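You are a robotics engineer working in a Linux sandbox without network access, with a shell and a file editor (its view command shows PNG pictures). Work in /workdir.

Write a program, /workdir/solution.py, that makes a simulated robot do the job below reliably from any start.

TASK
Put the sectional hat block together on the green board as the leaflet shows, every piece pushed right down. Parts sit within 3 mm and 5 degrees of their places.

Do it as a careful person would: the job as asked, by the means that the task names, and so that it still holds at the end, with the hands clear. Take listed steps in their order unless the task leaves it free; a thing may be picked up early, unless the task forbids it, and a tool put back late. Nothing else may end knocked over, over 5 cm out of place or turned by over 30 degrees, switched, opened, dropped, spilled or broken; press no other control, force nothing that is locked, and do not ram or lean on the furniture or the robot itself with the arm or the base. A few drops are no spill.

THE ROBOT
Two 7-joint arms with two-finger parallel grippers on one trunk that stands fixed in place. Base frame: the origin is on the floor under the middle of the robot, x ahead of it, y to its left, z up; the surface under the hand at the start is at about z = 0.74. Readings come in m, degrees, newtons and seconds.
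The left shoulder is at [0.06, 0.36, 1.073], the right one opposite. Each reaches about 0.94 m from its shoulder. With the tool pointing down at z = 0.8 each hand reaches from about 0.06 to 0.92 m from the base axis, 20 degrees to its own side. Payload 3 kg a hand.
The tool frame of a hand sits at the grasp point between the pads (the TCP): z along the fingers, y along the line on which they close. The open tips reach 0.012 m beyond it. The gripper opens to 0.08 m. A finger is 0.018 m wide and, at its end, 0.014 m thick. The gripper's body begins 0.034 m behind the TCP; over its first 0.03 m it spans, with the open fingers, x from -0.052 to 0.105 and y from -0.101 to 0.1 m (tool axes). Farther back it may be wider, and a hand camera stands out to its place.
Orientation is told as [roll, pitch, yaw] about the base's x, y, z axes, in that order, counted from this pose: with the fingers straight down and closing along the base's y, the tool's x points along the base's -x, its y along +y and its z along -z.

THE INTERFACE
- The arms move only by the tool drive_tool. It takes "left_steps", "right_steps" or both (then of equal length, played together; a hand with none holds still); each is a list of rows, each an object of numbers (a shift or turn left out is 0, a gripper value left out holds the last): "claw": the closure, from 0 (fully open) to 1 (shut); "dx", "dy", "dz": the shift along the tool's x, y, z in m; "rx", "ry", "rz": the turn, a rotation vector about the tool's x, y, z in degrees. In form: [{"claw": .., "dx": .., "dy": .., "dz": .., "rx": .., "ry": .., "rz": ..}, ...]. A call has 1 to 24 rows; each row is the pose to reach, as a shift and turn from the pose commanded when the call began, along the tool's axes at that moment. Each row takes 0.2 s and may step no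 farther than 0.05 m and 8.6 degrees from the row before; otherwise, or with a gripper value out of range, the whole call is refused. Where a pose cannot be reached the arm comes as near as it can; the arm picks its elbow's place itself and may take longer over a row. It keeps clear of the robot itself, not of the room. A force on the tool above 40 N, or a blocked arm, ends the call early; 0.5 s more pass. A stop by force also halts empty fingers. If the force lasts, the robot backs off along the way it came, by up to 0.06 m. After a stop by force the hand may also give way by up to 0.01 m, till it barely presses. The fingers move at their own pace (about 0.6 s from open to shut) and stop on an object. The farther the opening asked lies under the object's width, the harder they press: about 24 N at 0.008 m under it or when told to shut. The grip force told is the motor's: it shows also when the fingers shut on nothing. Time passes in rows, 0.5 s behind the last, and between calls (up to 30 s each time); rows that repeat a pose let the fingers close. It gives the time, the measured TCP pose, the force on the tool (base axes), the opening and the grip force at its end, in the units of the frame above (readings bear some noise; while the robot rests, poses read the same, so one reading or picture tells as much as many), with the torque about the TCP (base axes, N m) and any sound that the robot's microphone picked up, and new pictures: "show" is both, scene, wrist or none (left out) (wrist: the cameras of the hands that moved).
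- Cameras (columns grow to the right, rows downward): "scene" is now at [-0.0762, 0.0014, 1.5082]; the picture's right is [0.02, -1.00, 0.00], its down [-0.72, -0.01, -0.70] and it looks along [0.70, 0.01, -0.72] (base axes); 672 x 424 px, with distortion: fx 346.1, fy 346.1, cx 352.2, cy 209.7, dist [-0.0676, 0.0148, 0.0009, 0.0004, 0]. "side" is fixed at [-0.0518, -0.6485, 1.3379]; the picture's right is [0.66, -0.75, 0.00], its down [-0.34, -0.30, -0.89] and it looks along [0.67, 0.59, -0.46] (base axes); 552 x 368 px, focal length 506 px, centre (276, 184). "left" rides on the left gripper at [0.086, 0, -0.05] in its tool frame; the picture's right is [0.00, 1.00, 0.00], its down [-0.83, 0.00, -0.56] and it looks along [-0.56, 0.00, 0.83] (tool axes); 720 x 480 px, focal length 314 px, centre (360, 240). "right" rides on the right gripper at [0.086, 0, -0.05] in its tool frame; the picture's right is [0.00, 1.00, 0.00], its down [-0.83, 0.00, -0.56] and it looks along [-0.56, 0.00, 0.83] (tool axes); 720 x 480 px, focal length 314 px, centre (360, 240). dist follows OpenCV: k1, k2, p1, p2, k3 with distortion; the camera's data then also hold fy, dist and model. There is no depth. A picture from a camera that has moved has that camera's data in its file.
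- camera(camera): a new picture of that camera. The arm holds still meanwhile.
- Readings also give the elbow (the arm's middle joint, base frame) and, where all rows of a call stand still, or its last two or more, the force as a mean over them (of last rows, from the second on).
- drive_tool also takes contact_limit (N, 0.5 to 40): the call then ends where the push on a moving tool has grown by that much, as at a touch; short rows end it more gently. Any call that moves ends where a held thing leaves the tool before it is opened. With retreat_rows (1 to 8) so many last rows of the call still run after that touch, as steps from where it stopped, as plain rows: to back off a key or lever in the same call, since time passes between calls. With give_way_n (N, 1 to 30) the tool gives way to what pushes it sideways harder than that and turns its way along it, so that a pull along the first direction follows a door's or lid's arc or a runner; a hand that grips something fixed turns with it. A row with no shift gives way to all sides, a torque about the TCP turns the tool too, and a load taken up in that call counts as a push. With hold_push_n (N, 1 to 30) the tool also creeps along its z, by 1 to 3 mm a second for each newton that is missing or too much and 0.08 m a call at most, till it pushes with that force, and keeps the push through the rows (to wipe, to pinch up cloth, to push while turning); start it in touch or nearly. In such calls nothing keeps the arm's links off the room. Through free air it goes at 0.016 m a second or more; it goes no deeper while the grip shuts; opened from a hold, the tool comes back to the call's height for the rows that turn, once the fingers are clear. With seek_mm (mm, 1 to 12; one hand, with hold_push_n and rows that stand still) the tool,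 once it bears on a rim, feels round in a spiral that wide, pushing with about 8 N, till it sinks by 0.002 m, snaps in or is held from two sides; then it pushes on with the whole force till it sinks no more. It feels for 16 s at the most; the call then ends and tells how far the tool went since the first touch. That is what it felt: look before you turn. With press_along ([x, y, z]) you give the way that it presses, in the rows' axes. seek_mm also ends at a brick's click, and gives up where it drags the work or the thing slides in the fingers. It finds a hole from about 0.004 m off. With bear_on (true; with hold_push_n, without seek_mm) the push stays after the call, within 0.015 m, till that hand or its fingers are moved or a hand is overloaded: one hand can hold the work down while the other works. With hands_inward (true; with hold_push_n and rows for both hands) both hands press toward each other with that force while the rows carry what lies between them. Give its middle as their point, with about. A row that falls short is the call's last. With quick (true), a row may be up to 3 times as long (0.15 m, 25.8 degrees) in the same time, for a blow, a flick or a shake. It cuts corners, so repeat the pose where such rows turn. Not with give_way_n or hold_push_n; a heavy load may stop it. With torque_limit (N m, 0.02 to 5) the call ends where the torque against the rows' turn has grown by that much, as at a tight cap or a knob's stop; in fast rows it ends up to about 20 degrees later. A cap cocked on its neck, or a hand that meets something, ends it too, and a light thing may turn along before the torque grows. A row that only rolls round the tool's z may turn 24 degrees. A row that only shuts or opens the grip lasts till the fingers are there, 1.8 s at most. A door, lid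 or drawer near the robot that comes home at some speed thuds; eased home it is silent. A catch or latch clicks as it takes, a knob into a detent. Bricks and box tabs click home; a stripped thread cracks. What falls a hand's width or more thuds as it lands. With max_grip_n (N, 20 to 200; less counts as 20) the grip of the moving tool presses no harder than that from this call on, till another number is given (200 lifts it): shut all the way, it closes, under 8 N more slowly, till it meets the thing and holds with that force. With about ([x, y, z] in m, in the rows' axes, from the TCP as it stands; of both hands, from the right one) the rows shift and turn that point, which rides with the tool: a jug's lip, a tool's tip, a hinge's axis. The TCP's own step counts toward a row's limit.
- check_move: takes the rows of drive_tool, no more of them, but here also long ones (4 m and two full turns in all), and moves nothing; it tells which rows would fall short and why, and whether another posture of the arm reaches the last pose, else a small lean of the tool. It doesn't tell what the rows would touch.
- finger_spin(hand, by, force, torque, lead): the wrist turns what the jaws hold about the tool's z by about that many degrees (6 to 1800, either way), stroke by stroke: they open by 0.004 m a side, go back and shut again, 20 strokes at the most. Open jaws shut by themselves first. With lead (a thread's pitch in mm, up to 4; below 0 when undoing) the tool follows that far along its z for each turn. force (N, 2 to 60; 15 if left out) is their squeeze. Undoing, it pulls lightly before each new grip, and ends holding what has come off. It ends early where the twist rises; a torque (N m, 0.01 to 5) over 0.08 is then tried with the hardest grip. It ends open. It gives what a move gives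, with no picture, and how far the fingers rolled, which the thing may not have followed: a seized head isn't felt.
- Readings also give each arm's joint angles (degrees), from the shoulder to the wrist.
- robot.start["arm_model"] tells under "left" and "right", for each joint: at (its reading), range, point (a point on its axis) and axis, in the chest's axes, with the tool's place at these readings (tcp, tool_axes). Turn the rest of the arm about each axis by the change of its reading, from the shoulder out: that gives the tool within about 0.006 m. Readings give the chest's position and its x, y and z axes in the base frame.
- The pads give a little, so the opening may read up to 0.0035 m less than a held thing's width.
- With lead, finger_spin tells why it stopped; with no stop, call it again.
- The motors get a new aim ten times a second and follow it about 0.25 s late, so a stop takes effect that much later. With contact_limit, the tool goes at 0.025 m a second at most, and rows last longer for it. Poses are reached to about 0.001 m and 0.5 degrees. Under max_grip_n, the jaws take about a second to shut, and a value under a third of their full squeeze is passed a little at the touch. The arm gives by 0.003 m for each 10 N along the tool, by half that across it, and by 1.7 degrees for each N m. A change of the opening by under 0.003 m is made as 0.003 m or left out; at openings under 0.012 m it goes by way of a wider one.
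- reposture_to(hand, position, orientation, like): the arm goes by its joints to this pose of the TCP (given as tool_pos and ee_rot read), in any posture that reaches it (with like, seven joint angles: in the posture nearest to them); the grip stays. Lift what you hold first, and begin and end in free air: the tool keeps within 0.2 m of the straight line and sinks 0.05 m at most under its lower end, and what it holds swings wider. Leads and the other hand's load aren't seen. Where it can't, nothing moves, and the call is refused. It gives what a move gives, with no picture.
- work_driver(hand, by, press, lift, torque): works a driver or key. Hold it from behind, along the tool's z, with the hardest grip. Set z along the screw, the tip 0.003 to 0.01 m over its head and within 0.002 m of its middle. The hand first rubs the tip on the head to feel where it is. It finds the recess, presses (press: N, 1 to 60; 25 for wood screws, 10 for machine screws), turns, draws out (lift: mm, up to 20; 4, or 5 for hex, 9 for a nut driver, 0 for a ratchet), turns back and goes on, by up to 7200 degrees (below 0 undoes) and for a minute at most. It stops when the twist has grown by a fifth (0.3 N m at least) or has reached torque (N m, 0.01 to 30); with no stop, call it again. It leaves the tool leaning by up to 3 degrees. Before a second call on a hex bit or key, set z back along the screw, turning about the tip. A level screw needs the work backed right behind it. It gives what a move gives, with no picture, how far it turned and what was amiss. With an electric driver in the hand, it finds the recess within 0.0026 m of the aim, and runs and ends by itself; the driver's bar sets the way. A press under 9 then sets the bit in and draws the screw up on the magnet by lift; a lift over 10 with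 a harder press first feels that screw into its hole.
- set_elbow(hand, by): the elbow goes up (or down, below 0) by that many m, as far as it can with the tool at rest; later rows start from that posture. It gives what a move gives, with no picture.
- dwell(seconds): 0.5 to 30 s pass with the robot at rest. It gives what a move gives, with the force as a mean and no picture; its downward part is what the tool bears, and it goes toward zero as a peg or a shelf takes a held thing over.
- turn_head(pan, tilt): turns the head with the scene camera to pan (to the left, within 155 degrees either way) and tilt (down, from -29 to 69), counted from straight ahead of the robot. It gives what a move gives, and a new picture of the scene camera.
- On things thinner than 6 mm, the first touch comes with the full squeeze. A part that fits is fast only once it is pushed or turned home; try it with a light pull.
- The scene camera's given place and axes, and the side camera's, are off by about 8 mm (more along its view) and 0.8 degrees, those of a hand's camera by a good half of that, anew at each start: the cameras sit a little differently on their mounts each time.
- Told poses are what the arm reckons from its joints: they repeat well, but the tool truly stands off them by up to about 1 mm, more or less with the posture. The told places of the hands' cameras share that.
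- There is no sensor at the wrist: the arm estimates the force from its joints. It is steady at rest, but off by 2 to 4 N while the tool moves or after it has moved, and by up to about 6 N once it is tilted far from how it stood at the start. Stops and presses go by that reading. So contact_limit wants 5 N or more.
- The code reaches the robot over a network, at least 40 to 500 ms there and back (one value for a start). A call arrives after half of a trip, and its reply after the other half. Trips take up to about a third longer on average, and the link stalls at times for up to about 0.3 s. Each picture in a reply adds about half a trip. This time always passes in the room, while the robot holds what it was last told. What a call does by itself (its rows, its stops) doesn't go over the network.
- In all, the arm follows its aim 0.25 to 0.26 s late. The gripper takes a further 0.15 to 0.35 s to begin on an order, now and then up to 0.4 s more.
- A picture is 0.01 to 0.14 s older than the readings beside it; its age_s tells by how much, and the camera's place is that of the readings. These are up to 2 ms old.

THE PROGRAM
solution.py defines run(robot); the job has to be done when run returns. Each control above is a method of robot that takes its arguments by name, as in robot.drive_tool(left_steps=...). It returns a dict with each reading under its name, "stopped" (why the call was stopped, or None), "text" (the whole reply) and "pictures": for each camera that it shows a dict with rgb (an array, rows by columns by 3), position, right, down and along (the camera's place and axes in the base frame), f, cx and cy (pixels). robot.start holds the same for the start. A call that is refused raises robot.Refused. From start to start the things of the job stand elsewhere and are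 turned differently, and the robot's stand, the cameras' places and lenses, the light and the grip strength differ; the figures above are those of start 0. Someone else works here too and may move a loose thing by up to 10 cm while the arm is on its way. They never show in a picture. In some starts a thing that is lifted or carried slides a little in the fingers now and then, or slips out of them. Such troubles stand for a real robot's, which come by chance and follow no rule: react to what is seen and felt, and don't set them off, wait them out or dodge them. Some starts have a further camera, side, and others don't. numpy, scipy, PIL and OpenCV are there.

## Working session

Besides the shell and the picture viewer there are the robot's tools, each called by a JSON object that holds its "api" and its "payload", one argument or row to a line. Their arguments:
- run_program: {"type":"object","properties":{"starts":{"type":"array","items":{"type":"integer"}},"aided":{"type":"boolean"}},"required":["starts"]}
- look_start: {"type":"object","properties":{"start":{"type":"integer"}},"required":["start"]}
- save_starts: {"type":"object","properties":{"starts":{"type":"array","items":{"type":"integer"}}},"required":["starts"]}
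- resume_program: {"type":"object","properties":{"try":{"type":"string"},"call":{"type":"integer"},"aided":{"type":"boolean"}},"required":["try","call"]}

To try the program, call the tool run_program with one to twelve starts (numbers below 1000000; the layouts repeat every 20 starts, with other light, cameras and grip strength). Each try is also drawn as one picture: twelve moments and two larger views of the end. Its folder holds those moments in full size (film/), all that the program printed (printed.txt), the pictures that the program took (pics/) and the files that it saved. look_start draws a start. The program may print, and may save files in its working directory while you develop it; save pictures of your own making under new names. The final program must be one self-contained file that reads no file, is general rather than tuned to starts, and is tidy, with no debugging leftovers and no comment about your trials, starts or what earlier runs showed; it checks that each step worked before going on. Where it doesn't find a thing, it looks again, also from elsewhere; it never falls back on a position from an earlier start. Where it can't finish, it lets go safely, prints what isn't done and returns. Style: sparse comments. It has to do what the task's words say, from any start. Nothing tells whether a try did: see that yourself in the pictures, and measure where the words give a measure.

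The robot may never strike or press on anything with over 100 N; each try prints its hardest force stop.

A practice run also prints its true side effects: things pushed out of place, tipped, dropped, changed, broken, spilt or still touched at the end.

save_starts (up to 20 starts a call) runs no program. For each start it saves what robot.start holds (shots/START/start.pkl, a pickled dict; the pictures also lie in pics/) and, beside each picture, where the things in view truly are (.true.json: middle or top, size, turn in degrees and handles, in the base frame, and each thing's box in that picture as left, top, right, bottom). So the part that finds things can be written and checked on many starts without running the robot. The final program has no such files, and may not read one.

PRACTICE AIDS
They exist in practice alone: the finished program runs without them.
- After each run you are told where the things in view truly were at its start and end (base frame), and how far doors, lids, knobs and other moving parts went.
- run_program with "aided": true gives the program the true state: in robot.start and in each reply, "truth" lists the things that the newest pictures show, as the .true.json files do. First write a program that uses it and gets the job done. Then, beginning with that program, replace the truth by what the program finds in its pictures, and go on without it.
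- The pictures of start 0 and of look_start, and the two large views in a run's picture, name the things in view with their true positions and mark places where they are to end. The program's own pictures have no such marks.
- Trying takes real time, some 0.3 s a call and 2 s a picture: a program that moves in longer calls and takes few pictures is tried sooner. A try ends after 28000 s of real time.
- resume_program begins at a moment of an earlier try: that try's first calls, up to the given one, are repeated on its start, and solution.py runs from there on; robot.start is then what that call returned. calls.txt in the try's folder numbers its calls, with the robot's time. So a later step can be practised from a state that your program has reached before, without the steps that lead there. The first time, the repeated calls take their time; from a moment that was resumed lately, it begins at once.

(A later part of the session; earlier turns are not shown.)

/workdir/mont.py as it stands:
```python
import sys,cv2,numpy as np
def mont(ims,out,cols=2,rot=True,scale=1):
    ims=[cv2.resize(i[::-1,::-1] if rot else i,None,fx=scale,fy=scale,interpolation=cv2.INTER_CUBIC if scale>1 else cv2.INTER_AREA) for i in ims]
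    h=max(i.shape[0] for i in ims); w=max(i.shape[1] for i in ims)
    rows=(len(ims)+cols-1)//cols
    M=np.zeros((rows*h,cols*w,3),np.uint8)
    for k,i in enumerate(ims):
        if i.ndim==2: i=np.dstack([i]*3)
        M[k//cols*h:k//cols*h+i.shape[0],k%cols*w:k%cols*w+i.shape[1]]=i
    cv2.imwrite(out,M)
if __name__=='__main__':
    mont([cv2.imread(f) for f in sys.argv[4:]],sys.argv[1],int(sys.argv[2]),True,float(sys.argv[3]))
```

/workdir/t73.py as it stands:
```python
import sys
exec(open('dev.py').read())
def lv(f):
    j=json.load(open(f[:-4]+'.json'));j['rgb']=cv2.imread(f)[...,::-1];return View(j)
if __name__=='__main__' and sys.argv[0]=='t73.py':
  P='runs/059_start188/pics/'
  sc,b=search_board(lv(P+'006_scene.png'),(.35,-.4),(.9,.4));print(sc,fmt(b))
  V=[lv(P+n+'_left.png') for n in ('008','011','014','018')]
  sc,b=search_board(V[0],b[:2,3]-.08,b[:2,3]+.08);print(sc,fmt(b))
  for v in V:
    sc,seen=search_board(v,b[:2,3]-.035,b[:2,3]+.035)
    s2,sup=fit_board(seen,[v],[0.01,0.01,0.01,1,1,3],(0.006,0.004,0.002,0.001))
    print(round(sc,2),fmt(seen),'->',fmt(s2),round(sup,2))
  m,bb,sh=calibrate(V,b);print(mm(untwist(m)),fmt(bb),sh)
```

```bash
cd /workdir && cat src/h_job.py
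```

```text
class Bench:
    """What is known of the board and the pieces, and the looking that it takes."""

    def __init__(self, robot):
        self.robot = robot
        self.arms = [Arm(robot, "left"), Arm(robot, "right")]
        self.board = None
        self.pieces = []
        self.slots = []
        self.searches = 0

    def relief(self, without=None):
        return Relief(self.board, [p for p in self.pieces if p is not without], self.slots)

    def solids(self, without=None):
        return [solid for p in self.pieces if p is not without for solid in p.solids()]

    def seated(self):
        return [p for p in self.pieces if p.seat is not None]

    def loose(self, shape):
        return [p for p in self.pieces if p.shape is shape and p.seat is None]

    def open_seats(self, shape):
        return [seat for seat in shape.seats if all(p.shape is not shape or p.seat != seat for p in self.pieces)]

    def missing(self):
        """The kinds of the pieces whose places are not known, the most distinct first."""
        return [shape for shape in (END, LONG_BRIM, SHORT_BRIM, SIDE, SLIP, WEDGE)
                for _ in shape.seats[sum(p.shape is shape for p in self.pieces):]]

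    def nearest_arm(self, place):
        return min(self.arms, key=lambda arm: np.linalg.norm(arm.shoulder[:2] - place))

    def use(self, arm):
        """Clears the way for one arm."""
        for other in self.arms:
            if other is not arm or other.is_twisted():
                other.park(self.relief(other.load and other.load.piece))

    def look_around(self, arm, target, distance, wishes):
        self.use(arm)
        relief, views = self.relief(), []
        for yaw, pitch in wishes:
            pose = arm.viewpoint(relief, target, distance, yaw * arm.sign, pitch)
            if pose is not None:
                arm.travel(relief, pose, 0.08)
                views.append(arm.look())
        return views

    def find_board(self):
        """Finds the board with the head camera, measures it with each hand's camera and surveys the pieces."""
        for arm in self.arms:
            arm.move(moved(arm.pose, max(1.04 - arm.pose[2, 3], 0) * UP))
            arm.move(arm.rest)
        for pan, tilt in ((0, 46), (15, 55), (-15, 38), (0, 62)):
            view = View(self.robot.turn_head(pan=pan, tilt=tilt)["pictures"]["scene"])
            score, self.board = search_board(view, (0.35, -0.4), (0.9, 0.4))
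            log("scene", round(score, 2), fmt(self.board))
            with suppress(Trouble):
                for arm in self.arms:
                    if arm.board is None and score > 0.3:
                        self.measure_board(arm)
                        self.survey(arm)
            if all(arm.board is not None for arm in self.arms):
                self.board = self.arms[-1].board
                return
        raise Trouble("the board is nowhere to be seen")

    def measure_board(self, arm):
        views = self.look_around(arm, self.board[:3, 3], 0.3, [(0, 0)])
        score, board = search_board_near(views[0], self.board, 0.08) if views else (0, None)
        if score < 0.25:
            raise Trouble(f"the {arm.side} hand does not see the board")
        self.board = board = flat_pose(*board[:2, 3], TABLE_Z + BOARD_HEIGHT, yaw_of(board))
        views += self.look_around(arm, board[:3, 3], 0.25, [(0, -15), (-75, 10), (-150, 12)])
        mount, board, share = calibrate(views, board)
        log(arm.side, mm(untwist(mount)), fmt(board), round(score, 2), round(share, 2))
        if share < 0.45:
            raise Trouble(f"the {arm.side} hand's pictures of the board do not agree")
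        self.board, arm.board, arm.mount, arm.balance = board, board, mount, table_tint(views, board)

    def survey(self, arm):
        views = []
        for aside, wishes in ((0.28, [(-150, 15), (-75, 15), (0, 15)]), (0.44, [(45, 5), (-30, 20), (-105, 15)])):
            views += self.look_around(arm, self.board[:3, 3] + [-0.05, aside * arm.sign, 0.03], 0.32, wishes)
        self.detect(views, self.board[:2, 3] + [-0.05, 0.36 * arm.sign], 0.3, False, 0.45)

    def scan(self, place):
        """Searches the surroundings of a place, and takes a closer look at what is unclear."""
        wishes = [(45, 10), (-30, 25), (-100, 25), (-165, 20), (-60, -20)]
        views = self.look_around(self.nearest_arm(place), np.r_[place, TABLE_Z + 0.03], 0.28, wishes)
        for hint in self.detect(views, place, 0.2, True, 0.65 - 0.12 * self.searches):
            if self.missing():
                wishes = [(70, 5), (10, 10), (-50, 10), (-110, 10), (-170, 5), (0, -25)]
                views = self.look_around(self.nearest_arm(hint[:2]), hint, 0.21, wishes)
                self.detect(views, hint[:2], 0.13, True, 0.42)

    def settle_face(self, piece):
        """Tells the long face of a fallen slip from its short one, which takes a look straight at it."""
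        arm, (x, y, z) = self.nearest_arm(piece.core()[:2]), piece.pose[:3, 0] * np.sign(piece.pose[2, 0])
        yaw, tilt = np.degrees([np.arctan2(-y, -x) if z < 0.99 else 0, np.arccos(min(z, 1))])
        views = self.look_around(arm, piece.core(), 0.19, [(yaw * arm.sign, 22 - tilt)])
        fits = [fit_piece(SLIP, piece.pose @ turn(z=flip), views, FLAT if piece.rests() else NUDGED,
                          (0.004, 0.002, 0.001, 0.001), self.solids(piece), shift(*piece.core())) for flip in (0, 180)]
        log("  face", [round(support, 2) for _, support in fits], [mm(untwist(inverse(piece.pose) @ pose))[:3] for pose, _ in fits])
        piece.pose = max(fits, key=lambda found: found[1])[0]

    def search(self, place):
        """Scans a place, then more and more of the table until all pieces are found."""
        self.scan(place)
        grid = apply(self.board, box_corners((-0.2, 0), (-0.42, -0.21, 0, 0.21, 0.42), [0]))[:, :2]
        for spot in sorted(grid, key=lambda spot: np.linalg.norm(spot - place)):
            if self.missing():
                self.scan(spot)
        self.searches += bool(self.missing())

    def detect(self, views, middle, reach, tumbled, enough):
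        """Forgets loose pieces that have left their places and finds the missing ones; returns the places
        of finds that have too little support."""
        if len(views) < 3:
            return []
        hints = []
        for piece in [p for p in self.pieces if p.seat is None and np.abs(p.core()[:2] - middle).max() < reach]:
            if sum(view.contains(view.project(piece.core()), 40) for view in views) >= 3:
                if fit_piece(piece.shape, piece.pose, views, NUDGED, (0.003, 0.002), self.solids(piece))[1] < 0.35:
                    log("  forget", piece.shape.name, fmt(piece.pose))
                    self.pieces.remove(piece)
        hull = Hull(views, self.board, middle - reach, middle + reach)
        for piece in self.pieces:
            hull.erase(piece)
        for shape in self.missing():
            seats = [seat_pose(self.board, shape, seat) for seat in self.open_seats(shape)]
            seats = [seat for seat in seats if np.abs(seat[:2, 3] - middle).max() < reach]
            solids = [*self.solids(), (hull_planes(BOARD_CORNERS), self.board)]
            pose, support = locate(shape, hull, views, solids, self.relief() if tumbled else None, seats)
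            if support > enough:
                self.pieces.append(Piece(shape, pose))
                hull.erase(self.pieces[-1])
                self.found(self.pieces[-1], support, views)
            elif support > 0.33:
                hints.append(apply(pose, shape.core))
                log("  hint", shape.name, fmt(pose), round(support, 2))
        slots = [p.pose for p in self.loose(SLIP) if p.stands()]
        self.slots = slots if len(slots) >= len(self.slots) else self.slots
        return hints


class Job(Bench):
    def __init__(self, robot):
        super().__init__(robot)
        self.piece = None
        self.last_seen = None
        self.presses, self.drags = Counter(), Counter()

    def plan(self, shape):
        """The next move for a kind of piece; one that has fallen comes first."""
        loose, seats, plans = self.loose(shape), self.open_seats(shape), {}
        for piece in loose:
            planner = Planner(self.arms, self.board, self.relief(piece), piece)
            plans.update({(piece, seat): planner.plan(seat) for seat in seats})
        pairings = [[plans[pair] for pair in zip(loose, order)] for order in permutations(seats)]
        pairing = min(pairings, key=lambda pairing: sum(min(plan.cost, 200) for plan in pairing))
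        return min(pairing, key=lambda plan: (plan.piece.stands(), plan.cost))

    def pick(self, plan):
        arm, piece, shape = plan.arm, plan.piece, plan.piece.shape
        grasp = shape.grasps[plan.grasp]
        tool, away = grasp @ SKEWS[plan.skew], way_out(piece.pose @ grasp)
        self.use(arm)
        relief, backs = self.relief(), np.arange(0.01, 0.15, 0.004)
        hands = hand_points(np.array([0, 0.03, 0.06, 0.08]))
        room = relief.clearance(moved(piece.pose @ tool, np.outer(backs, away))[:, None], hands)
        back = backs[np.argmax(np.minimum(room.min(1), 0.009))]
        arm.travel(relief, moved(piece.pose @ tool, (back + 0.08) * away), 0.08)
        views, pose = [], piece.pose
        for extra in (0.08, 0.005):
            arm.go(moved(pose @ tool, (back + extra) * away))
            views.append(arm.look())
            pose = self.refit(piece, views)
        piece.pose = pose
        self.take(arm, piece, plan.grasp, plan.skew, back * away)
        if piece.leans_in_slot():
            # Lifted like that, it would jam and take its holder along.
            pose = arm.pose @ arm.load.held
            upright = flat_pose(*apply(pose, (0, 0, 0.012))[:2], pose[2, 3] + 0.001, yaw_of(pose))
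            arm.move(upright @ inverse(arm.load.held), 0.004)
            log("  righted", fmt(pose), "->", fmt(arm.pose @ arm.load.held), st(arm))

    def refit(self, piece, views, hands=()):
        """The pose of a piece that is about to be taken."""
        others, frame = [*self.solids(piece), *hands], shift(*piece.core())
        spread = FLAT if piece.rests() else NUDGED
        pose, _ = fit_piece(piece.shape, piece.pose, views, spread, (0.005, 0.003, 0.0015, 0.001), others, frame)
        _, support = fit_piece(piece.shape, pose, views[-1:], spread, (0.002, 0.001), others, frame)
        log("  pre", mm(untwist(inverse(piece.pose) @ pose)), round(support, 2))
        if support < 0.27:
            raise Trouble(f"the {piece.shape.name} is no longer in its place")
        return pose

    def take(self, arm, piece, grasp, skew, offset):
        """Slides the fingers over the piece from the offset and closes them."""
        shape, width = piece.shape, piece.shape.widths[grasp]
        tool = piece.pose @ shape.grasps[grasp] @ SKEWS[skew]
        arm.go(moved(tool, offset), opening=width + finger_room(skew))
        arm.grip(width + finger_room(skew))
        arm.go(tool, 0.005, contact_limit=12)
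        arm.grip(0)
        if not max(width - 0.005, 0.003) < arm.opening < width + 0.003:
            arm.avoided.append(tool)
            raise Trouble(f"the fingers did not close on the {shape.name}")
        view, arm.skew = arm.look(), np.array(SKEW_ANGLES[skew])
        pose, _ = fit_held(shape, piece.pose, [view], (0.0007, 0.003, 0.0007, 0.7, 0.5, 3),
                           (0.003, 0.002, 0.001, 0.001), self.solids(piece), arm.skew)
        log("  shut", mm(untwist(inverse(piece.pose) @ pose)), round(_, 2), arm.opening)
        arm.load = Load(piece, inverse(view.tool) @ pose, arm.opening)

    def side_views(self, arm):
        """A picture of what one hand holds, taken by the other hand and told in the first one's frame."""
        other, (piece, held, _) = self.arms[arm is self.arms[0]], arm.load
        relief = self.relief(piece)
        parts = [box_corners(*box) for box in HAND_BOXES] + finger_corners(arm.opening)
        for corners in parts:
            relief.add(corners, arm.pose, 0.02)
        pose = other.viewpoint(relief, apply(arm.pose @ held, piece.shape.core), 0.34, -90 * other.sign, -25)
        if pose is None:
            return []
        other.travel(relief, pose, 0.08)
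        view = other.look()
        other.park(relief)
        view.pose = arm.board @ inverse(other.board) @ view.pose
        view.solids += [(hull_planes(corners), arm.pose) for corners in parts]
        return [view]

    def refit_load(self, arm, side_views=()):
        """Looks how the piece sits in the fingers now, for it may have slid or swung between the pads."""
        piece, held, width = arm.load
        view = arm.look()
        views, others = [view, *side_views], self.solids(piece)

        def refined(pose):
            return fit_piece(piece.shape, pose, views, (0.004, 0.0005, 0.004, 1, 4, 1), (0.005, 0.003, 0.002, 0.001),
                             others, view.tool)

        pose, support = fit_held(piece.shape, view.tool @ held, views, (0.0007, 0.0004, 0.0007, 0.7, 1.5, 0.7),
                                 (0.002, 0.001, 0.001), others, arm.skew)
        other, better = pose, support
        for angles in ((0,), (-8, 8), (-16, 16), (-24, 24)):
            fits = [refined(view.tool @ shift(x, 0, z) @ turn(y=angle) @ held)
                    for x, z, angle in product((-0.008, 0, 0.008), (0, 0.008, 0.016, 0.024), angles)]
            best, score = refined(max(fits, key=lambda found: found[1])[0])
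            if score > better + 0.002 * angles[-1]:
                other, better = best, score
            if better > 0.6:
                break
        log("  held", mm(untwist(inverse(view.tool) @ pose @ inverse(held))), round(support, 2),
            mm(untwist(inverse(view.tool) @ other @ inverse(held))), round(better, 2), "SLID" * int(better > max(support + 0.08, min(1.7 * support, 0.5))))
        slid = better > max(support + 0.08, min(1.7 * support, 0.5))
        arm.load = Load(piece, inverse(view.tool) @ (other if slid else pose), width)
        self.check_held(arm, view)
        return view

    def hand_over(self, plan):
        giver, taker, piece, shape = plan.arm, plan.ending.arm, plan.piece, plan.piece.shape
        relief = self.relief(piece)
        giver.travel(relief, plan.air @ inverse(giver.load.held))
        view = self.refit_load(giver)
        piece.pose = view.tool @ giver.load.held
        tools = piece.pose @ shape.grasps
        gaps = hands_gap(view.tool, giver.load.width, tools, shape.widths)
        cost = plan.ending.costs + pose_costs(taker, tools, limit=85, caution=8) + np.maximum(0.01 - gaps, 0) / 0.002
        cost[(gaps < -0.001) | (tools[:, 1, 2] * taker.sign > 0)] = np.inf
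        if np.isinf(cost.min()):
            raise Trouble(f"the {shape.name} cannot be handed over")
        grasp = cost.argmin()
        away = -tools[grasp, :3, 2]
        log("  hand over", round(cost.min(), 1), "gap %.1f" % (gaps[grasp] * 1e3), taker.angles(tools[grasp]).round())
< truncated lines 280-284 >
...  self.take(taker, piece, grasp, 0, 0.05 * away)
            giver.load = None
        finally:
            free = giver if taker.load else taker
            free.grip(free.opening + 0.012)
            free.go(free.aim @ shift(z=-0.1), 0.01)
            free.park(relief)
        self.refit_load(taker)
        self.use(taker)

    def line_up(self, ending, relief, hover):
        """Brings the piece to the hovering pose by sight; returns its goal as the last picture shows it."""
        arm, goal, shape = ending.arm, ending.goal, ending.arm.load.piece.shape
        for _ in range(3):
            edge_on = ending.seat is not None and shape is SLIP
            view = self.refit_load(arm, self.side_views(arm) if edge_on else ())
            _, held, width = arm.load
            if ending.seat is not None:
                in_hand = Piece(shape, view.tool @ held).solids()
                board, support = fit_board(arm.board, [view], (0.001, 0.001, 0.0003, 0.05, 0.05, 0.3),
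                                           (0.003, 0.002, 0.001), self.seated(), in_hand)
                log("  board", mm(untwist(inverse(arm.board) @ board)), round(support, 2))
                goal = board @ inverse(arm.board) @ ending.goal if support > 0.3 else ending.goal
            tool = hover @ goal @ inverse(held)
            early = release_height(relief, goal @ inverse(held), width)
            if release_height(relief, tool, width) > 0 or ending.seat is not None and early > shape.drop + 0.003:
                raise Trouble(f"the {shape.name} sits askew in the fingers")
            aligned = arm.is_at(tool, 0.003, 2.5)
            arm.go(tool)
            if aligned:
                break
        return goal

    def lower(self, ending, relief, goal, hover, attempt):
        """Lowers the piece into its place; tells whether it went down."""
        arm, shape, grip = ending.arm, ending.arm.load.piece.shape, inverse(ending.arm.load.held)
        early = release_height(relief, goal @ grip, arm.load.width)
        if shape is SLIP and ending.seat is not None:
            ways = sorted((slip_way(goal, rock, early, 0.5 * attempt) for rock in (-1, 1)),
                          key=lambda way: arm.strain(way @ grip).sum())
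            way = ways[attempt % 2 if np.isfinite(arm.strain(ways[1] @ grip).sum()) else 0]
            arm.go(way[0] @ grip, 0.01)
        else:
            start, level = hover[:3, 3], shape.entry[1]
            stops = [start] + [(*start[:2], level), (0, 0, level)] * int(start[:2].any()) + [(0, 0, early or -0.001)]
            way = moved(goal, polyline(stops, 24))

        def is_down():
            height = (arm.pose @ arm.load.held)[2, 3] - goal[2, 3]
            log("  down early %.1f" % (early * 1e3), mm(untwist(inverse(goal) @ arm.pose @ arm.load.held)), st(arm))
            return height < min(early + 0.004, shape.drop + 0.003)

        arm.drive([pose @ grip for pose in way], contact_limit=15)
        if ending.seat is None:
            return True
        if attempt and shape is not SLIP and not is_down():
            arm.drive([arm.aim] * 2, hold_push_n=10, seek_mm=2 + 2 * attempt, press_along=arm.downward())
        return is_down()

    def deliver(self, ending):
        arm, goal = ending.arm, ending.goal
        piece, shape = arm.load.piece, arm.load.piece.shape
        relief = self.relief(piece)
        above = max(-relief.clearance(goal, shape.skin),
                    release_height(relief, goal @ inverse(arm.load.held), arm.load.width))
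        if ending.seat is not None and shape in (SIDE, WEDGE, SLIP):
            above = max(above, CROWN_HEIGHT)
        hover = shift(*goal[:2, 0] * shape.entry[0] * (ending.seat is not None), above + 0.018)
        arm.travel(relief, hover @ goal @ inverse(arm.load.held))
        for attempt in range(4):
            goal = self.line_up(ending, relief, hover)
            if self.lower(ending, relief, goal, hover, attempt):
                break
            arm.rise(hover[2, 3] + goal[2, 3] - (arm.pose @ arm.load.held)[2, 3])
        else:
            raise Trouble(f"the {shape.name} did not go down")
        width, arm.load = arm.load.width, None
        arm.grip(width + ({WEDGE: 0.0012, SLIP: 0.003}.get(shape, 0.008) if ending.seat is not None else 0.008))
        piece.pose = ending.goal
        arm.rise(max(0.024 + apply(goal, shape.corners)[:, 2].max() - arm.pose[2, 3], 0.01))

    def set_down(self, arm):
        """Puts what the hand holds on the free table, upright if it can."""
        piece, held, width = arm.load
        relief, shape = self.relief(piece), piece.shape
        under_hand = shift(z=-apply(stance() @ held, shape.corners)[:, 2].min()) @ stance() @ held
        spots = free_spots(self.board, relief, shape)
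        goals = np.array([spot @ pose for pose in (np.eye(4), under_hand) for spot in spots])
        if len(goals):
            tools = goals @ inverse(held)
            cost = pose_costs(arm, tools) + tilt_of(goals) + 1000 * release_height(relief, tools, width)
            if np.isfinite(cost.min()):
                return self.deliver(Ending(arm, goals[cost.argmin()], None, None))
        raise Trouble(f"there is no room for the {shape.name}")

    def let_go(self, arm):
        """Lowers what the hand holds onto whatever is under it."""
        piece, held, width = arm.load
        height = apply(arm.pose @ held, piece.shape.corners)[:, 2].min() - TABLE_Z
        arm.move(moved(arm.pose, -height * UP), 0.005, contact_limit=10)
        piece.pose, arm.load = arm.pose @ held, None
        arm.grip(width + 0.01)
        arm.rise(0.08)

    def press(self, arm, piece, seat):
        """Pushes the piece down with the closed fingertips; tells how far it still stands proud."""
        shape = piece.shape
        x = {LONG_BRIM: 0.0945, SHORT_BRIM: 0.1085, END: 0.052, SIDE: 0.044}.get(shape, shape.radius)
        relief = self.relief()
        cost, tool = arm.fingertips(relief, apply(arm.board @ turn(z=seat), [(x, 0, shape.height)]))
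        if np.isinf(cost):
            raise Trouble(f"the {shape.name} is out of reach")
        arm.travel(relief, shift(z=0.026) @ tool)
        arm.grip(0)
        arm.move(shift(z=-0.003) @ tool, 0.004, contact_limit=15)
        proud = arm.pose[2, 3] - tool[2, 3]
        log("  press", round(proud * 1e3, 1), st(arm))
        if proud > 0.002:
            arm.drive([arm.aim] * 15, hold_push_n=25)
            proud = arm.pose[2, 3] - tool[2, 3]
            log("  push", round(proud * 1e3, 1), st(arm))
        arm.rise(0.025)
        return proud

    def drag(self, piece):
        """Slides a piece that no hand can take toward the open table, with the closed fingertips on top of it."""
        relief = self.relief()
        self.drags[piece.shape] += 1
        for stroke in strokes(self.board, self.relief(piece), piece)[2 * (self.drags[piece.shape] - 1):24]:
            spot = drag_spot(relief, piece, unit(stroke))
            way = np.linspace(spot, spot + stroke - (0 if piece.rests() else 0.015) * UP, 6)
            touches = [(*arm.fingertips(relief, way), arm) for arm in self.arms]
            cost, tool, arm = min(touches, key=lambda touch: touch[0])
            if cost < 20:
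                break
        else:
            raise Trouble(f"no hand can get at the {piece.shape.name}")
        log("== drag", piece.shape.name, arm.side, stroke.round(3), round(cost, 1), "from", fmt(piece.pose))
        self.use(arm)
        arm.stroke(relief, tool, stroke, 10 if piece.rests() else 6, piece.rests())
        piece.pose = moved(piece.pose, stroke)

    def centre_wedge(self):
        """Strokes the wedge's top toward the middle until it leaves a gap for a slip on both sides."""
        arm, wedge = self.nearest_arm(self.board[:2, 3]), next(p for p in self.pieces if p.shape is WEDGE)
        relief, goal = self.relief(), seat_pose(arm.board, WEDGE, wedge.seat)
        gain, before = 2.0, 0.0
        for _ in range(5):
            views = self.look_around(arm, apply(goal, (0, 0, WEDGE.height)), 0.17, [(0, 10)])
            pose, support = self.fit_in_seat(wedge, goal, views)
            aside = (inverse(goal) @ pose)[1, 3]
            log("  wedge aside %.1f" % (aside * 1e3), round(support, 2))
            if abs(aside) < 0.0025 or support < 0.2:
                return
            gain, before = gain * (0.5 if aside * before < 0 else 1.5), aside
            start = aside + 0.008 * np.sign(aside)
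            way = apply(goal, [(0, y, WEDGE.height) for y in (start, start - np.clip(gain * aside, -0.02, 0.02))])
            cost, tool = arm.fingertips(relief, way)
            if np.isfinite(cost):
                arm.stroke(relief, tool, way[1] - way[0], 5)

    def fit_in_seat(self, piece, goal, views):
        fits = [fit_piece(piece.shape, goal @ shift(y=aside), views, SEATED, (0.003, 0.002, 0.0015), self.solids(piece))
                for aside in ((0, -0.005, 0.005) if piece.shape is WEDGE else (0,))]
        return max(fits, key=lambda found: found[1])

    def finish(self, arm, piece, seat, seen=False):
        """Presses the piece home and checks it by touch and by sight."""
        self.use(arm)
        self.presses[piece.shape, seat] += 1
        proud, goal = self.press(arm, piece, seat), seat_pose(arm.board, piece.shape, seat)
        views = self.look_around(arm, apply(goal, piece.shape.core), 0.2, [(arm.angles(arm.pose)[0] * arm.sign, 10)])
        pose, support = self.fit_in_seat(piece, goal, views)
        log("  inspect", mm(untwist(inverse(goal) @ pose)), round(support, 2))
        self.check_seated(Piece(piece.shape, goal), views)
        if abs(proud) > 0.0025 or not (seen or support > 0.3 and fits_seat(piece.shape, goal, pose)):
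            raise Trouble(f"the {piece.shape.name} is not down in its place")
        piece.pose, piece.seat = goal, seat
        del self.presses[piece.shape, seat]

    def verify(self):
        """Looks the block over from several sides; a piece that is not in its seat counts as missing again."""
        arm = self.nearest_arm(self.board[:2, 3])
        views = self.look_around(arm, arm.board[:3, 3] + 0.04 * UP, 0.24, [(30, 10), (-45, 20), (-120, 20)])
        for piece in self.seated() if views else ():
            goal = seat_pose(arm.board, piece.shape, piece.seat)
            pose, support = self.fit_in_seat(piece, goal, views)
            log("  verify", piece.shape.name, piece.seat, mm(untwist(inverse(goal) @ pose)), round(support, 2))
            if support < 0.25 or not fits_seat(piece.shape, goal, pose):
                self.pieces.remove(piece)
                self.last_seen = goal[:2, 3]

    def advance(self, shape):
        """Makes one move toward seating a kind of piece."""
        if not self.loose(shape):
            raise Trouble(f"a {shape.name} is nowhere to be seen")
        for piece, seat in product(self.loose(shape), self.open_seats(shape)):
            goal = seat_pose(self.board, shape, seat)
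            if fits_seat(shape, goal, piece.pose, shape.drop + 0.005) and self.presses[shape, seat] < 2:
                self.piece = piece
                return self.finish(self.nearest_arm(goal[:2, 3]), piece, seat, fits_seat(shape, goal, piece.pose))
        if shape is SLIP:
            self.centre_wedge()
            for piece in self.loose(SLIP):
                if abs(piece.pose[2, 0]) > 0.4:
                    self.settle_face(piece)
        plan = self.plan(shape)
        self.piece = plan.piece
        if np.isinf(plan.cost):
            self.drag(plan.piece)
            return self.recover()
        self.describe(plan)
        self.pick(plan)
        if plan.air is not None:
            self.hand_over(plan)
        self.deliver(plan.ending)
        if plan.ending.seat is not None:
            self.finish(plan.ending.arm, plan.piece, plan.ending.seat)

    def free_hands(self):
        for arm in self.arms:
            if not arm.load and arm.pose[2, 3] < TABLE_Z + 0.12:
                if arm.opening > 0.003:
                    arm.grip(arm.opening + 0.01)
                away = way_out(arm.pose)
                arm.go(moved(arm.aim, (TABLE_Z + 0.13 - arm.pose[2, 3]) * away / away[2]), 0.015)
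        for arm in self.arms:
            if arm.load:
                with suppress(Trouble):
                    self.set_down(arm)
            if arm.load:
                self.let_go(arm)

    def recover(self, in_doubt=False):
        """Frees the hands, and looks anew for the piece that was in work and for any other that is missing."""
        self.free_hands()
        if in_doubt:
            self.verify()
        lost, self.piece, known = self.piece, None, set(self.pieces)
        if lost:
            self.pieces.remove(lost)
            self.last_seen = lost.core()[:2]
        self.search(self.last_seen)
        if lost and lost.shape.holes and not lost.stands():
            found = set(self.loose(lost.shape)) - known
            if len(found) == 1:
                found.pop().follow_roll(lost.pose)

    def undone(self):
        return [shape for shape in LEAFLET_ORDER for _ in self.open_seats(shape)]

    def build(self):
        """Works through the leaflet, taking up each trouble as it comes, until the block has passed its check."""
        self.find_board()
        self.last_seen = self.board[:2, 3] + [-0.05, 0.4 if {LONG_BRIM, SHORT_BRIM} & set(self.missing()) else -0.4]
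        troubles, unsure = Counter(), bool(self.missing())
        while self.undone():
            shape = self.undone()[0]
            try:
                if unsure:
                    self.recover(troubles[shape] % 8 > 5)
                self.advance(self.undone()[0])
                self.piece, unsure = None, False
                if not self.undone():
                    self.verify()
                    if self.undone():
                        raise Trouble(f"a {self.undone()[0].name} is not in its place")
            except Exception as trouble:
                troubles[shape] += 1 if isinstance(trouble, Mishap) else 2
                unsure = True
                log("TROUBLE", trouble, "" if isinstance(trouble, Trouble) else traceback.format_exc())
                if troubles[shape] > 24 or self.searches > 2:
                    raise
                print(f"Looking again: {trouble}.")

    def leave(self):
        """Puts down what is still held and clears the hands away."""
        with suppress(Trouble, self.robot.Refused):
            self.free_hands()
        for arm in self.arms if self.board is not None else ():
            with suppress(Trouble, self.robot.Refused):
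                arm.park(self.relief())


def run(robot):
    job = Job(robot)
    try:
        job.build()
    except Exception as trouble:
        print(f"Stopped: {trouble}.")
    job.leave()
    if job.undone():
        print("Not in place: " + ", ".join(shape.name for shape in job.undone()) + ".")
    else:
        print("The hat block is together.")
```

```bash
cd /workdir && cat src/f_arm.py; cat picmap.py; cat dbg.py
```

```text
class Trouble(Exception):
    """A step did not work out."""


class Mishap(Trouble):
    """A piece has fallen, which says little against the plan."""


GIVE = 0.0003  # m per N along the tool
LEGS = np.array([np.interp(range(73), (0, 14, 58, 72), weights) for weights in np.eye(4)]).T
ASIDES = np.array([np.zeros(6)] + [np.r_[apply(turn(z=heading), (-length, 0, 0)), 0, 0, 0]
                                   for heading in range(0, 360, 30) for length in (0.05, 0.11, 0.19)])


class Arm:
    def __init__(self, robot, side):
        self.robot, self.side = robot, side
        self.sign = 1 if side == "left" else -1
        self.mount = np.eye(4)
        self.balance = 1.0
        self.board = None
        self.load = None
        self.skew = np.zeros(3)
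        self.stopped = None
        self.avoided = []
        self.read(robot.start)
        self.camera = inverse(self.pose) @ View(robot.start["pictures"][side]).told
        self.shoulder = np.add(robot.start["chest position"], robot.start["arm_model"][side]["point"][0])
        self.rest = shift(0.36, 0.48 * self.sign, 1.02) @ stance()

    def read(self, reply):
        roll, pitch, yaw = reply[self.side + "_ee_rot"]
        self.pose = self.aim = shift(*reply[self.side + "_tool_pos"]) @ stance(yaw, pitch, roll)
        self.opening = reply[self.side + "_opening"]
        self.joints = reply[self.side + "_joint angles"]
        self.reply = reply

    def strain(self, poses):
        """A cost that grows as the arm nears its full stretch, its tightest fold, the end of its last joint
        or the other hand's resting place."""
        axis = poses[..., :3, 2]
        wrist = poses[..., :3, 3] - 0.207 * axis
        back, apart = self.shoulder - wrist, np.linalg.norm(wrist[..., :2] - self.rest[:2, 3] * [1, -1], axis=-1)
        toward = unit(back - dots(back, axis)[..., None] * axis)
        stretch = np.linalg.norm(back - 0.088 * toward, axis=-1)
        spin = np.degrees(np.arctan2(dots(toward, poses[..., :3, 1]), dots(toward, poses[..., :3, 0])))
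        spin = np.abs(wrap(spin + 45 * self.sign))
        excess = [(stretch - 0.685) / 0.012, (0.23 - stretch) / 0.012, (spin - 120) / 16, (0.25 - apart) / 0.02]
        cost = (np.maximum(excess, 0) ** 2).sum(0)
        for pose in self.avoided:
            cost = cost + 8 * (np.abs((poses - pose) / [0.25, 0.25, 0.25, 0.2]).max((-1, -2)) < 1)
        return np.where((stretch < 0.713) & (stretch > 0.17) & (spin < 152) & (apart > 0.2), cost, np.inf)

    def angles(self, pose):
        """Yaw and lean, with the yaw on the branch that the last joint can reach."""
        lean = unit(np.cross(pose[:3, 2], UP)) * tilt_of(pose @ TOOL_DOWN)
        yaw = yaw_of(turn(*-lean) @ pose @ TOOL_DOWN)
        x, y = pose[:2, 3] - self.shoulder[:2]
        middle = np.degrees(np.arctan2(y, x)) - 45 * self.sign
        return np.array([middle + wrap(yaw - middle), *lean[:2]])

    def drive(self, poses, opening=None, **options):
        """Plays the poses as rows; tells whether they ran through without a stop."""
        for first in range(0, len(poses), 24):
            batch, back = poses[first:first + 24], inverse(self.aim)
            rows = [dict(zip(("dx", "dy", "dz", "rx", "ry", "rz"), untwist(back @ p).tolist())) for p in batch]
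            if opening is not None:
                for row in rows:
                    row["claw"] = float(np.clip(1 - opening / 0.08, 0, 1))
            self.read(self.robot.drive_tool(**{self.side + "_steps": rows}, **options))
            self.stopped = None if "left the tool" in str(self.reply["stopped"]) else self.reply["stopped"]
            self.check_load()
            if self.stopped or not self.is_at(batch[-1]):
                break
            if self.is_at(batch[-1], 0.002, 1.0):
                self.aim = batch[-1] @ twist(0.3 * untwist(inverse(batch[-1]) @ self.pose))
        return not self.stopped

    def check_load(self):
        if self.load and self.reply[self.side + "_gripper_force"] < 8:
            self.read(self.robot.dwell(seconds=1.5))
        if self.load and self.opening < self.load.width / 2:
            (piece, held, _), self.load = self.load, None
            piece.pose = self.pose @ held
            raise Mishap(f"the {piece.shape.name} slipped out of the fingers")

    def downward(self):
        return (-self.aim[2, :3]).tolist()

    def coordinates(self, pose):
        return np.r_[pose[:3, 3], self.angles(pose)]

    def line(self, goal, step):
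        first, last = self.coordinates(self.aim), self.coordinates(goal)
        last[3] = first[3] + wrap(last[3] - first[3])
        return poses_along([first, last], step)

    def is_at(self, goal, within=0.005, degrees=2.0):
        return is_near(self.pose, goal, within, degrees)

    def move(self, goal, step=0.03, opening=None, **options):
        """Goes straight to the goal; tells whether it arrived."""
        for _ in range(3):
            if not self.drive(self.line(goal, step), opening, **options):
                return False
            if self.is_at(goal):
                return True
        return False

    def go(self, goal, step=0.03, opening=None, **options):
        if not self.move(goal, step, opening, **options):
            self.fail(goal)

    def fail(self, goal):
        self.avoided.append(goal)
        raise Trouble(f"the {self.side} hand did not get through: {self.stopped or 'out of reach'}")

    def lift_elbow(self):
        """Long moves let the elbow wander sideways; this brings it back up."""
        x, y, _ = unit((self.pose[:3, 3] - 0.207 * self.pose[:3, 2] - self.shoulder) * [1, 1, 0])
        if abs(np.dot(self.reply[self.side + "_elbow"] - self.shoulder, [-y, x, 0])) > 0.06:
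            self.read(self.robot.set_elbow(hand=self.side, by=0.3))

    def is_twisted(self):
        return abs(self.joints[2]) > 55 or not self.load and (abs(self.joints[4]) > 110 or self.joints[5] < 0)

    def park(self, relief):
        """Goes to the resting place and takes the arm's natural posture there."""
        if not self.is_at(self.rest, 0.02, 10):
            try:
                self.travel(relief, self.rest)
            except Mishap:
                raise
            except Trouble:
                self.move(moved(self.pose, max(1.0 - self.pose[2, 3], 0) * UP))
                if self.pose[2, 3] < 0.9:
                    raise
        if not self.is_at(self.rest, 0.02, 10) or abs(self.joints[2]) > 20 or self.is_twisted():
            self.reposture(self.rest, [-20, -40, 0, 160, 0, 65, -20])
        if self.is_at(self.rest, 0.02, 10) and self.is_twisted():
            self.unwind()

    def reposture(self, pose, like):
        with suppress(self.robot.Refused):
            position = pose[:3, 3].tolist()
            self.read(self.robot.reposture_to(hand=self.side, position=position, orientation=[0, 0, 0], like=like))

    def unwind(self):
        """Turns the joints back step by step, at a place where the upper arm stands upright."""
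        spot, natural = moved(self.rest, (0.24, -0.1 * self.sign, 0.05)), np.array([0, 0, 0, 120, 0, 61, 0])
        self.move(spot)
        for step in (35, 35, 35, 35, 35, 360):
            self.reposture(spot, (self.joints + np.clip(natural - self.joints, -step, step)).tolist())
        self.move(self.rest)

    def rise(self, height):
        self.go(shift(z=height) @ self.aim, 0.015)

    def grip(self, opening):
        self.drive([self.aim] * 2, opening)

    def look(self):
        view = View(self.robot.camera(camera=self.side)["pictures"][self.side], self.mount, self.balance)
        view.tool = view.told @ inverse(self.camera)
        for corners in finger_corners(self.opening):
            grown = corners + 0.0015 * np.sign(corners - corners.mean(0))
            view.solids.append((hull_planes(grown), view.tool))
            cv2.fillConvexPoly(view.fingers, cv2.convexHull(view.project(apply(view.tool, grown)).astype(np.int32)), 1)
        return view

    def viewpoint(self, relief, target, distance, yaw, pitch):
        """A free and reachable tool pose, near the wished yaw and pitch, that looks at the target."""
        sight = np.array([-np.sin(np.radians(22)), 0, np.cos(np.radians(22))])
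        offsets = np.array(list(product(range(-180, 180, 15), range(-30, 31, 10), (0, 0.05, 0.1))))
        poses = np.array([shift(*target) @ stance(yaw + a, pitch + b)
                          @ shift(*(-(distance + c) * sight - self.camera[:3, 3])) for a, b, c in offsets])
        cost = ((offsets / [30, 12, 0.04]) ** 2).sum(1) + self.strain(poses)
        cost[(relief.clearance(poses, hand_points(0.08)) < 0.012) | (poses[:, 2, 3] < TABLE_Z + 0.11)] = np.inf
        return poses[cost.argmin()] if np.isfinite(cost.min()) else None

    def fingertips(self, relief, spots):
        """The best tool pose for touching the first spot with the closed fingertips and going on through
        the others, and its cost."""
        offsets = np.array(list(product(range(-180, 180, 15), range(-36, 37, 6))))
        yaw = self.angles(self.pose)[0]
        tools = np.array([shift(z=0.009 * abs(np.sin(np.radians(b)))) @ stance(yaw + a, b) @ shift(z=-0.012)
                          for a, b in offsets])
        cost = ((offsets / [120, 12]) ** 2).sum(1)
        for spot in spots:
            cost += self.strain(moved(tools, spot)) / len(spots)
            cost[relief.clearance(moved(tools, spot), HAND_POINTS[HAND_POINTS[:, 2] < 0]) < 0.003] = np.inf
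        return cost.min(), moved(tools[cost.argmin()], spots[0])

    def stroke(self, relief, tool, offset, push, level=True):
        """Feels for a top with the closed fingertips and draws them along it, pushing down with so many N."""
        self.travel(relief, shift(z=0.03) @ tool)
        self.grip(0)
        self.move(shift(z=-0.015) @ tool, 0.004, contact_limit=6)
        log("  touch %.1f" % ((self.pose[2, 3] - tool[2, 3]) * 1e3), st(self))
        step = min(np.linalg.norm(offset) / 8, 0.005)
        if level:
            self.drive(self.line(moved(self.pose, offset - GIVE * push * UP), step))
        else:
            self.drive(self.line(moved(self.aim, offset), step), 0, hold_push_n=push, press_along=self.downward())
        log("  dragged", mm(untwist(inverse(tool) @ self.pose)), st(self))
        self.rise(0.04)

    def routes(self, relief, goal, points, asides):
        """Ways to the goal in three legs, of which the middle one turns the hand, and their costs; asides tell
        where the legs meet. A load stays low, and is best kept off other things and off the table's edges."""
        first, last = self.coordinates(self.pose), self.coordinates(goal)
        stops = LEGS @ np.array([[first, first + a, last + b, last] for a, b in asides])
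        turns = np.array([leaning(*angles) for angles in stops[0, :, 3:]])
        level = stops[..., 2] - relief.clearance(moved(turns, stops[..., :3]), points, bool(self.load)) + 0.02
        steps = np.linalg.norm(np.diff(stops, axis=1) * [1, 1, 0, 0.001, 0.001, 0.001], axis=-1)
        if self.load:
            along = np.pad(steps.cumsum(1), ((0, 0), (1, 0)))
            # A load may slide down in the fingers, so it gets more room over things than over the bare table.
            level += np.clip(level - (TABLE_Z + 0.02 - apply(turns, points)[..., 2].min(-1)), 0, 0.012)
            level[:, -1] = last[2]
            slopes = 3 * np.maximum(np.abs(along[:, None] - along[..., None]) - 0.035, 0)
            stops[..., 2] = (level[:, None] - slopes).max(-1)
        else:
            stops[..., 2] = np.maximum(stops[..., 2], level.max(1, keepdims=True))
        poses = moved(turns, stops[..., :3])
        steps = np.c_[stops[:, 0, 2] - first[2], np.hypot(steps, np.diff(stops[..., 2]))]
        harm = 0.1 + (relief.fall_risk(poses @ self.load.held, self.load.piece.shape) if self.load else 0)
        strain = np.minimum(self.strain(poses), 100)
        return stops, (steps * harm).sum(1) + 0.02 * (strain.mean(1) + strain.max(1))

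    def route(self, relief, goal, opening):
        points = hand_points(0.08 if opening else self.opening)
        if self.load:
            points = np.vstack([points, apply(self.load.held, self.load.piece.shape.skin)])
        choices, best = ASIDES if self.load else ASIDES[:4], [ASIDES[0], ASIDES[3]]
        for end in (0, 1, 0):
            asides = np.array([best] * len(choices))
            asides[:, end] = choices
            best = asides[self.routes(relief, goal, points[::3], asides)[1].argmin()]
        return self.routes(relief, goal, points, [best])[0][0]

    def travel(self, relief, goal, opening=None):
        """Goes up as far as it must, across and down."""
        for _ in range(4):
            if self.is_at(goal):
                break
            stops = self.route(relief, goal, opening)
            if stops[0, 2] > self.pose[2, 3] + 0.002:
                self.rise(stops[0, 2] - self.pose[2, 3])
            stops = [self.coordinates(self.aim), *stops[1:], self.coordinates(goal)]
            poses = poses_along(stops, 0.02 if self.load else 0.03)
            lean = np.linalg.norm(stops[-1][4:] - stops[0][4:])
            for batch in np.array_split(poses, max(len(poses) // 24 + 1, int(lean / 20))):
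                arrived = self.drive(batch, opening) and self.is_at(batch[-1])
                self.lift_elbow()
                if not arrived:
                    break
            if self.stopped:
                break
        if self.stopped or not self.is_at(goal):
            self.fail(goal)
import glob,sys,json
import numpy as np
exec(open('t73.py').read().split("if __name__")[0])
R_=sys.argv[1];lo,hi=int(sys.argv[2]),int(sys.argv[3])
C=[l.split() for l in open(R_+'/calls.txt')]
cam_=[(int(c[0]),c[1]) for c in C if c[-1] in('camera','turn_head')]
F=sorted([f for f in glob.glob(R_+'/pics/*.png') if '/000_' not in f],key=lambda f:int(f.split('/')[-1].split('_')[0]))
cam=np.eye(4);cam[:3,3]=[.086,0,-.05];cam[:3,:3]=np.column_stack([[0,1,0],[-.8275,0,-.5615],[-.5615,0,.8275]])
for c,f in zip(cam_,F):
    if lo<=c[0]<=hi:
        j=json.load(open(f[:-4]+'.json'));T=np.eye(4);T[:3,:3]=np.column_stack([j['right'],j['down'],j['along']]);T[:3,3]=j['position']
        t=T@inverse(cam);print(c,f.split('/')[-1],(t[:3,3]*1e3).round().astype(int).tolist(),'z',t[:3,2].round(2).tolist())


import pickle, time, traceback
OFF={'long brim piece':90,'short brim piece':0,'crown end piece':0,'crown side piece':90,'crown wedge':90,'sizing slip':0}
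SH={s.name:s for s in LEAFLET_ORDER}
def truth_pose(t): return flat_pose(t['centre'][0],t['centre'][1],t['foot_top_z'][0],t['yaw']+OFF[t['name']])
def fmt(p):
    u=untwist(inverse(flat_pose(*p[:3,3],yaw_of(p)))@p)
    return '(%.1f %.1f %.1f) yaw %.1f tilt %.1f %.1f'%(*(p[:3,3]*1000),yaw_of(p),u[3],u[4])
def mm(u): return np.round(np.array(u)*[1e3,1e3,1e3,1,1,1],1).tolist()
SHOTS=[];CALLS=[0];JL=open('joints.txt','w')
LOG=open('log.txt','w')
def log(*a): print('[%d]'%CALLS[0],*a,file=LOG,flush=True)
class Proxy:
    def __init__(s,robot): s.r=robot;s.start=robot.start;s.Refused=robot.Refused;s.last=None
    def __getattr__(s,name):
        def f(**kw):
            CALLS[0]+=1;s.last=getattr(s.r,name)(**kw)
            for side in ('left','right'):
                if side+'_steps' in kw or kw.get('hand')==side:
                    JL.write('%d %s %s %s %s %s el %s\n'%(CALLS[0],name[:5],side[0],[round(x*1e3) for x in s.last[side+'_tool_pos']],[round(x) for x in s.last[side+'_ee_rot']],[round(x) for x in s.last[side+'_joint angles']],[round(x*1e3) for x in s.last[side+'_elbow']]));JL.flush()
                    for l in s.last['text'].split('\n'):
                        if l.startswith(side+' hand'): log('   short:',l[:200])
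            if s.last['stopped']: log('   stop:',s.last['stopped'][:150])
            snd=[l for l in s.last['text'].split('\n') if not l.startswith(('left','right','chest','head','time','stop','taken'))]
            if snd: log('   text:',str(snd)[:300])
            return s.last
        return f
def st(arm):
    r=arm.reply
    return 'F %s open %.1f t %.0f'%(r[arm.side+'_force'],arm.opening*1000,r['time_s'])
_look=Arm.look
def look(arm):
    import sys
    v=_look(arm);v.truth=arm.robot.last.get('truth');f=sys._getframe(1)
    tag=f.f_code.co_name
    if tag=='look_around': tag=f.f_back.f_code.co_name
    SHOTS.append(dict(call=CALLS[0],tag=tag,side=arm.side,mount=arm.mount,balance=arm.balance,tool=v.tool,opening=arm.opening,truth=v.truth,board=arm.board,
       load=arm.load and (arm.load.piece.shape.name,arm.load.held),pieces=[(p.shape.name,p.pose,p.seat) for p in JOB[0].pieces]))
    return v
Arm.look=look
JOB=[]
def describe(self,plan):
    G=plan.piece.shape.grasps[plan.grasp];e=plan.ending
    log('==',plan.piece.shape.name,'seat',e.seat,plan.arm.side,'cost %.1f'%plan.cost,'G',(G[:3,3]*1e3).round().astype(int).tolist(),'ax',np.abs(G[:3,1]).argmax(),'tool',plan.arm.angles(plan.piece.pose@G).round().astype(int).tolist(),'skew',plan.skew,'AIR '+fmt(plan.air) if plan.air is not None else '','from',fmt(plan.piece.pose))
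Job.describe=describe
_go=Arm.go
def go(arm,goal,*a,**k):
    try: _go(arm,goal,*a,**k)
    except Trouble:
        log('   go failed: at',(arm.pose[:3,3]*1e3).round().tolist(),arm.angles(arm.pose).round().tolist(),'goal',(goal[:3,3]*1e3).round().tolist(),arm.angles(goal).round().tolist(),'strain',arm.strain(arm.pose).round(1),arm.strain(goal).round(1),arm.reply[arm.side+'_joint angles']);raise
Arm.go=go
```

```bash
cd /workdir && ls runs/071_start2 runs/071_start2/film; python picmap.py runs/071_start2 150 180; python picmap.py runs/071_start5 270 292; tail -30 runs/071_start2/printed.txt | cut -c1-250
```

```text
runs/071_start2:
calls.txt
film
film.png
joints.txt
log.txt
pics
printed.txt
shots.pkl
solution.py

runs/071_start2/film:
00_0s.png
01_41s.png
02_82s.png
03_138s.png
04_204s.png
05_256s.png
06_354s.png
07_519s.png
08_734s.png
09_1007s.png
10_1118s.png
11_1293s.png
(151, '318.1') 180_left.png [706, -106, 948] z [0.13, -0.11, -0.98]
(154, '325.8') 183_left.png [613, 336, 865] z [0.0, -0.0, -1.0]
(156, '327.6') 185_left.png [613, 336, 790] z [-0.0, -0.0, -1.0]
(161, '334.2') 190_left.png [614, 335, 755] z [-0.0, -0.0, -1.0]
(167, '348.1') 197_left.png [414, -130, 775] z [-0.0, -0.0, -1.0]
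(178, '371.7') 209_right.png [425, -142, 980] z [-0.12, 0.12, -0.99]
(180, '375.3') 212_right.png [475, -95, 968] z [-0.36, -0.21, -0.91]
(273, '581.7') 312_right.png [521, -281, 919] z [0.0, -0.0, -1.0]
(275, '583.7') 314_right.png [522, -281, 843] z [0.0, -0.0, -1.0]
(280, '591.5') 319_right.png [522, -281, 792] z [0.0, 0.0, -1.0]
(286, '606.0') 326_right.png [371, -80, 811] z [0.0, 0.0, -1.0]
(288, '607.5') 328_right.png [370, -69, 828] z [-0.0, 0.01, -1.0]
Looking again: the long brim piece slipped out of the fingers.
Looking again: the long brim piece is no longer in its place.
Looking again: the left hand did not get through: stopped in row 14 (left hand): the force on the tool passed its limit at 40 N (the readings are from after the stop); the commanded pose is now the measured one.
Looking again: the crown end piece slipped out of the fingers.
Looking again: the crown wedge slipped out of the fingers.
Looking again: the sizing slip slipped out of the fingers.
The hat block is together.
```

```bash
cd /workdir && awk '$1>=158 && $1<=176' runs/071_start2/joints.txt; python mont.py tmp/m.png 2 0.9 runs/071_start2/pics/190_left.png runs/071_start2/pics/197_left.png runs/071_start2/pics/209_right.png runs/071_start2/film/06_354s.png; awk '$1>=278 && $1<=292' runs/071_start5/joints.txt; python mont.py tmp/m2.png 2 0.9 runs/071_start5/pics/319_right.png runs/071_start5/pics/326_right.png
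```

```text
158 drive l [614, 336, 785] [0, 0, -5] [3, 30, -1, 125, 1, 25, -3] el [289, 348, 1305]
159 drive l [614, 336, 756] [0, 0, -5] [3, 34, -1, 124, 1, 22, -3] el [306, 347, 1287]
160 drive l [614, 336, 756] [0, 0, -5] [3, 34, -1, 124, 1, 22, -4] el [306, 347, 1287]
162 drive l [614, 335, 777] [0, 0, -5] [3, 31, -1, 124, 1, 24, -3] el [294, 347, 1300]
163 drive l [465, 221, 776] [0, 0, -5] [20, 20, 0, 149, 0, 12, 14] el [233, 299, 1343]
165 drive l [415, -130, 775] [0, 0, -90] [36, 39, 18, 113, -22, 32, -22] el [256, 188, 1269]
168 drive l [415, -130, 775] [0, 0, -90] [36, 39, 18, 113, -22, 32, -22] el [256, 188, 1269]
170 drive l [416, -131, 756] [0, 0, -90] [36, 42, 17, 112, -22, 30, -22] el [262, 181, 1257]
172 drive l [416, -130, 756] [0, 0, -90] [36, 42, 17, 112, -22, 30, -22] el [262, 182, 1258]
173 drive l [416, -130, 789] [0, 0, -90] [35, 37, 19, 113, -21, 32, -23] el [253, 193, 1277]
174 drive l [388, 174, 904] [0, 0, -45] [16, -11, 15, 160, 6, 30, -20] el [70, 335, 1398]
175 drive l [360, 480, 1020] [0, 0, 0] [-15, -38, -7, 162, -5, 56, -18] el [-69, 334, 1372]
176 drive r [424, -142, 980] [0, 10, -45] [-21, -18, 49, 145, 28, 54, 52] el [40, -286, 1390]
278 drive r [522, -281, 792] [0, 0, -15] [-10, 21, 16, 142, -18, 19, 38] el [250, -369, 1338]
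279 drive r [522, -281, 793] [0, 0, -15] [-10, 21, 16, 142, -18, 18, 38] el [250, -369, 1339]
281 drive r [523, -282, 811] [0, 0, -15] [-11, 18, 18, 142, -16, 21, 36] el [235, -368, 1349]
282 drive r [368, -297, 812] [0, 0, 30] [-15, 1, 26, 170, -4, 9, -15] el [148, -347, 1387]
283 drive r [393, -101, 812] [0, 0, 141] [-12, 18, 44, 149, -37, 22, -76] el [225, -338, 1354]
284 set_e r [393, -101, 812] [0, 0, 141] [-1, 16, 34, 150, -27, 19, -83] el [211, -317, 1359]
285 drive r [371, -80, 812] [0, 0, 90] [13, 14, 25, 152, -20, 17, -33] el [195, -294, 1363]
287 drive r [370, -70, 828] [0, 0, 94] [10, 11, 30, 151, -16, 20, -40] el [182, -297, 1369]
289 drive r [370, -70, 828] [0, 0, 94] [10, 11, 30, 151, -16, 20, -40] el [182, -296, 1369]
290 drive r [370, -70, 811] [0, 0, 95] [13, 14, 26, 151, -22, 17, -36] el [198, -291, 1361]
291 drive r [370, -70, 812] [0, 0, 95] [13, 14, 26, 151, -22, 17, -36] el [198, -292, 1361]
292 drive r [370, -69, 837] [0, 0, 95] [9, 10, 31, 152, -14, 20, -42] el [173, -298, 1373]
```

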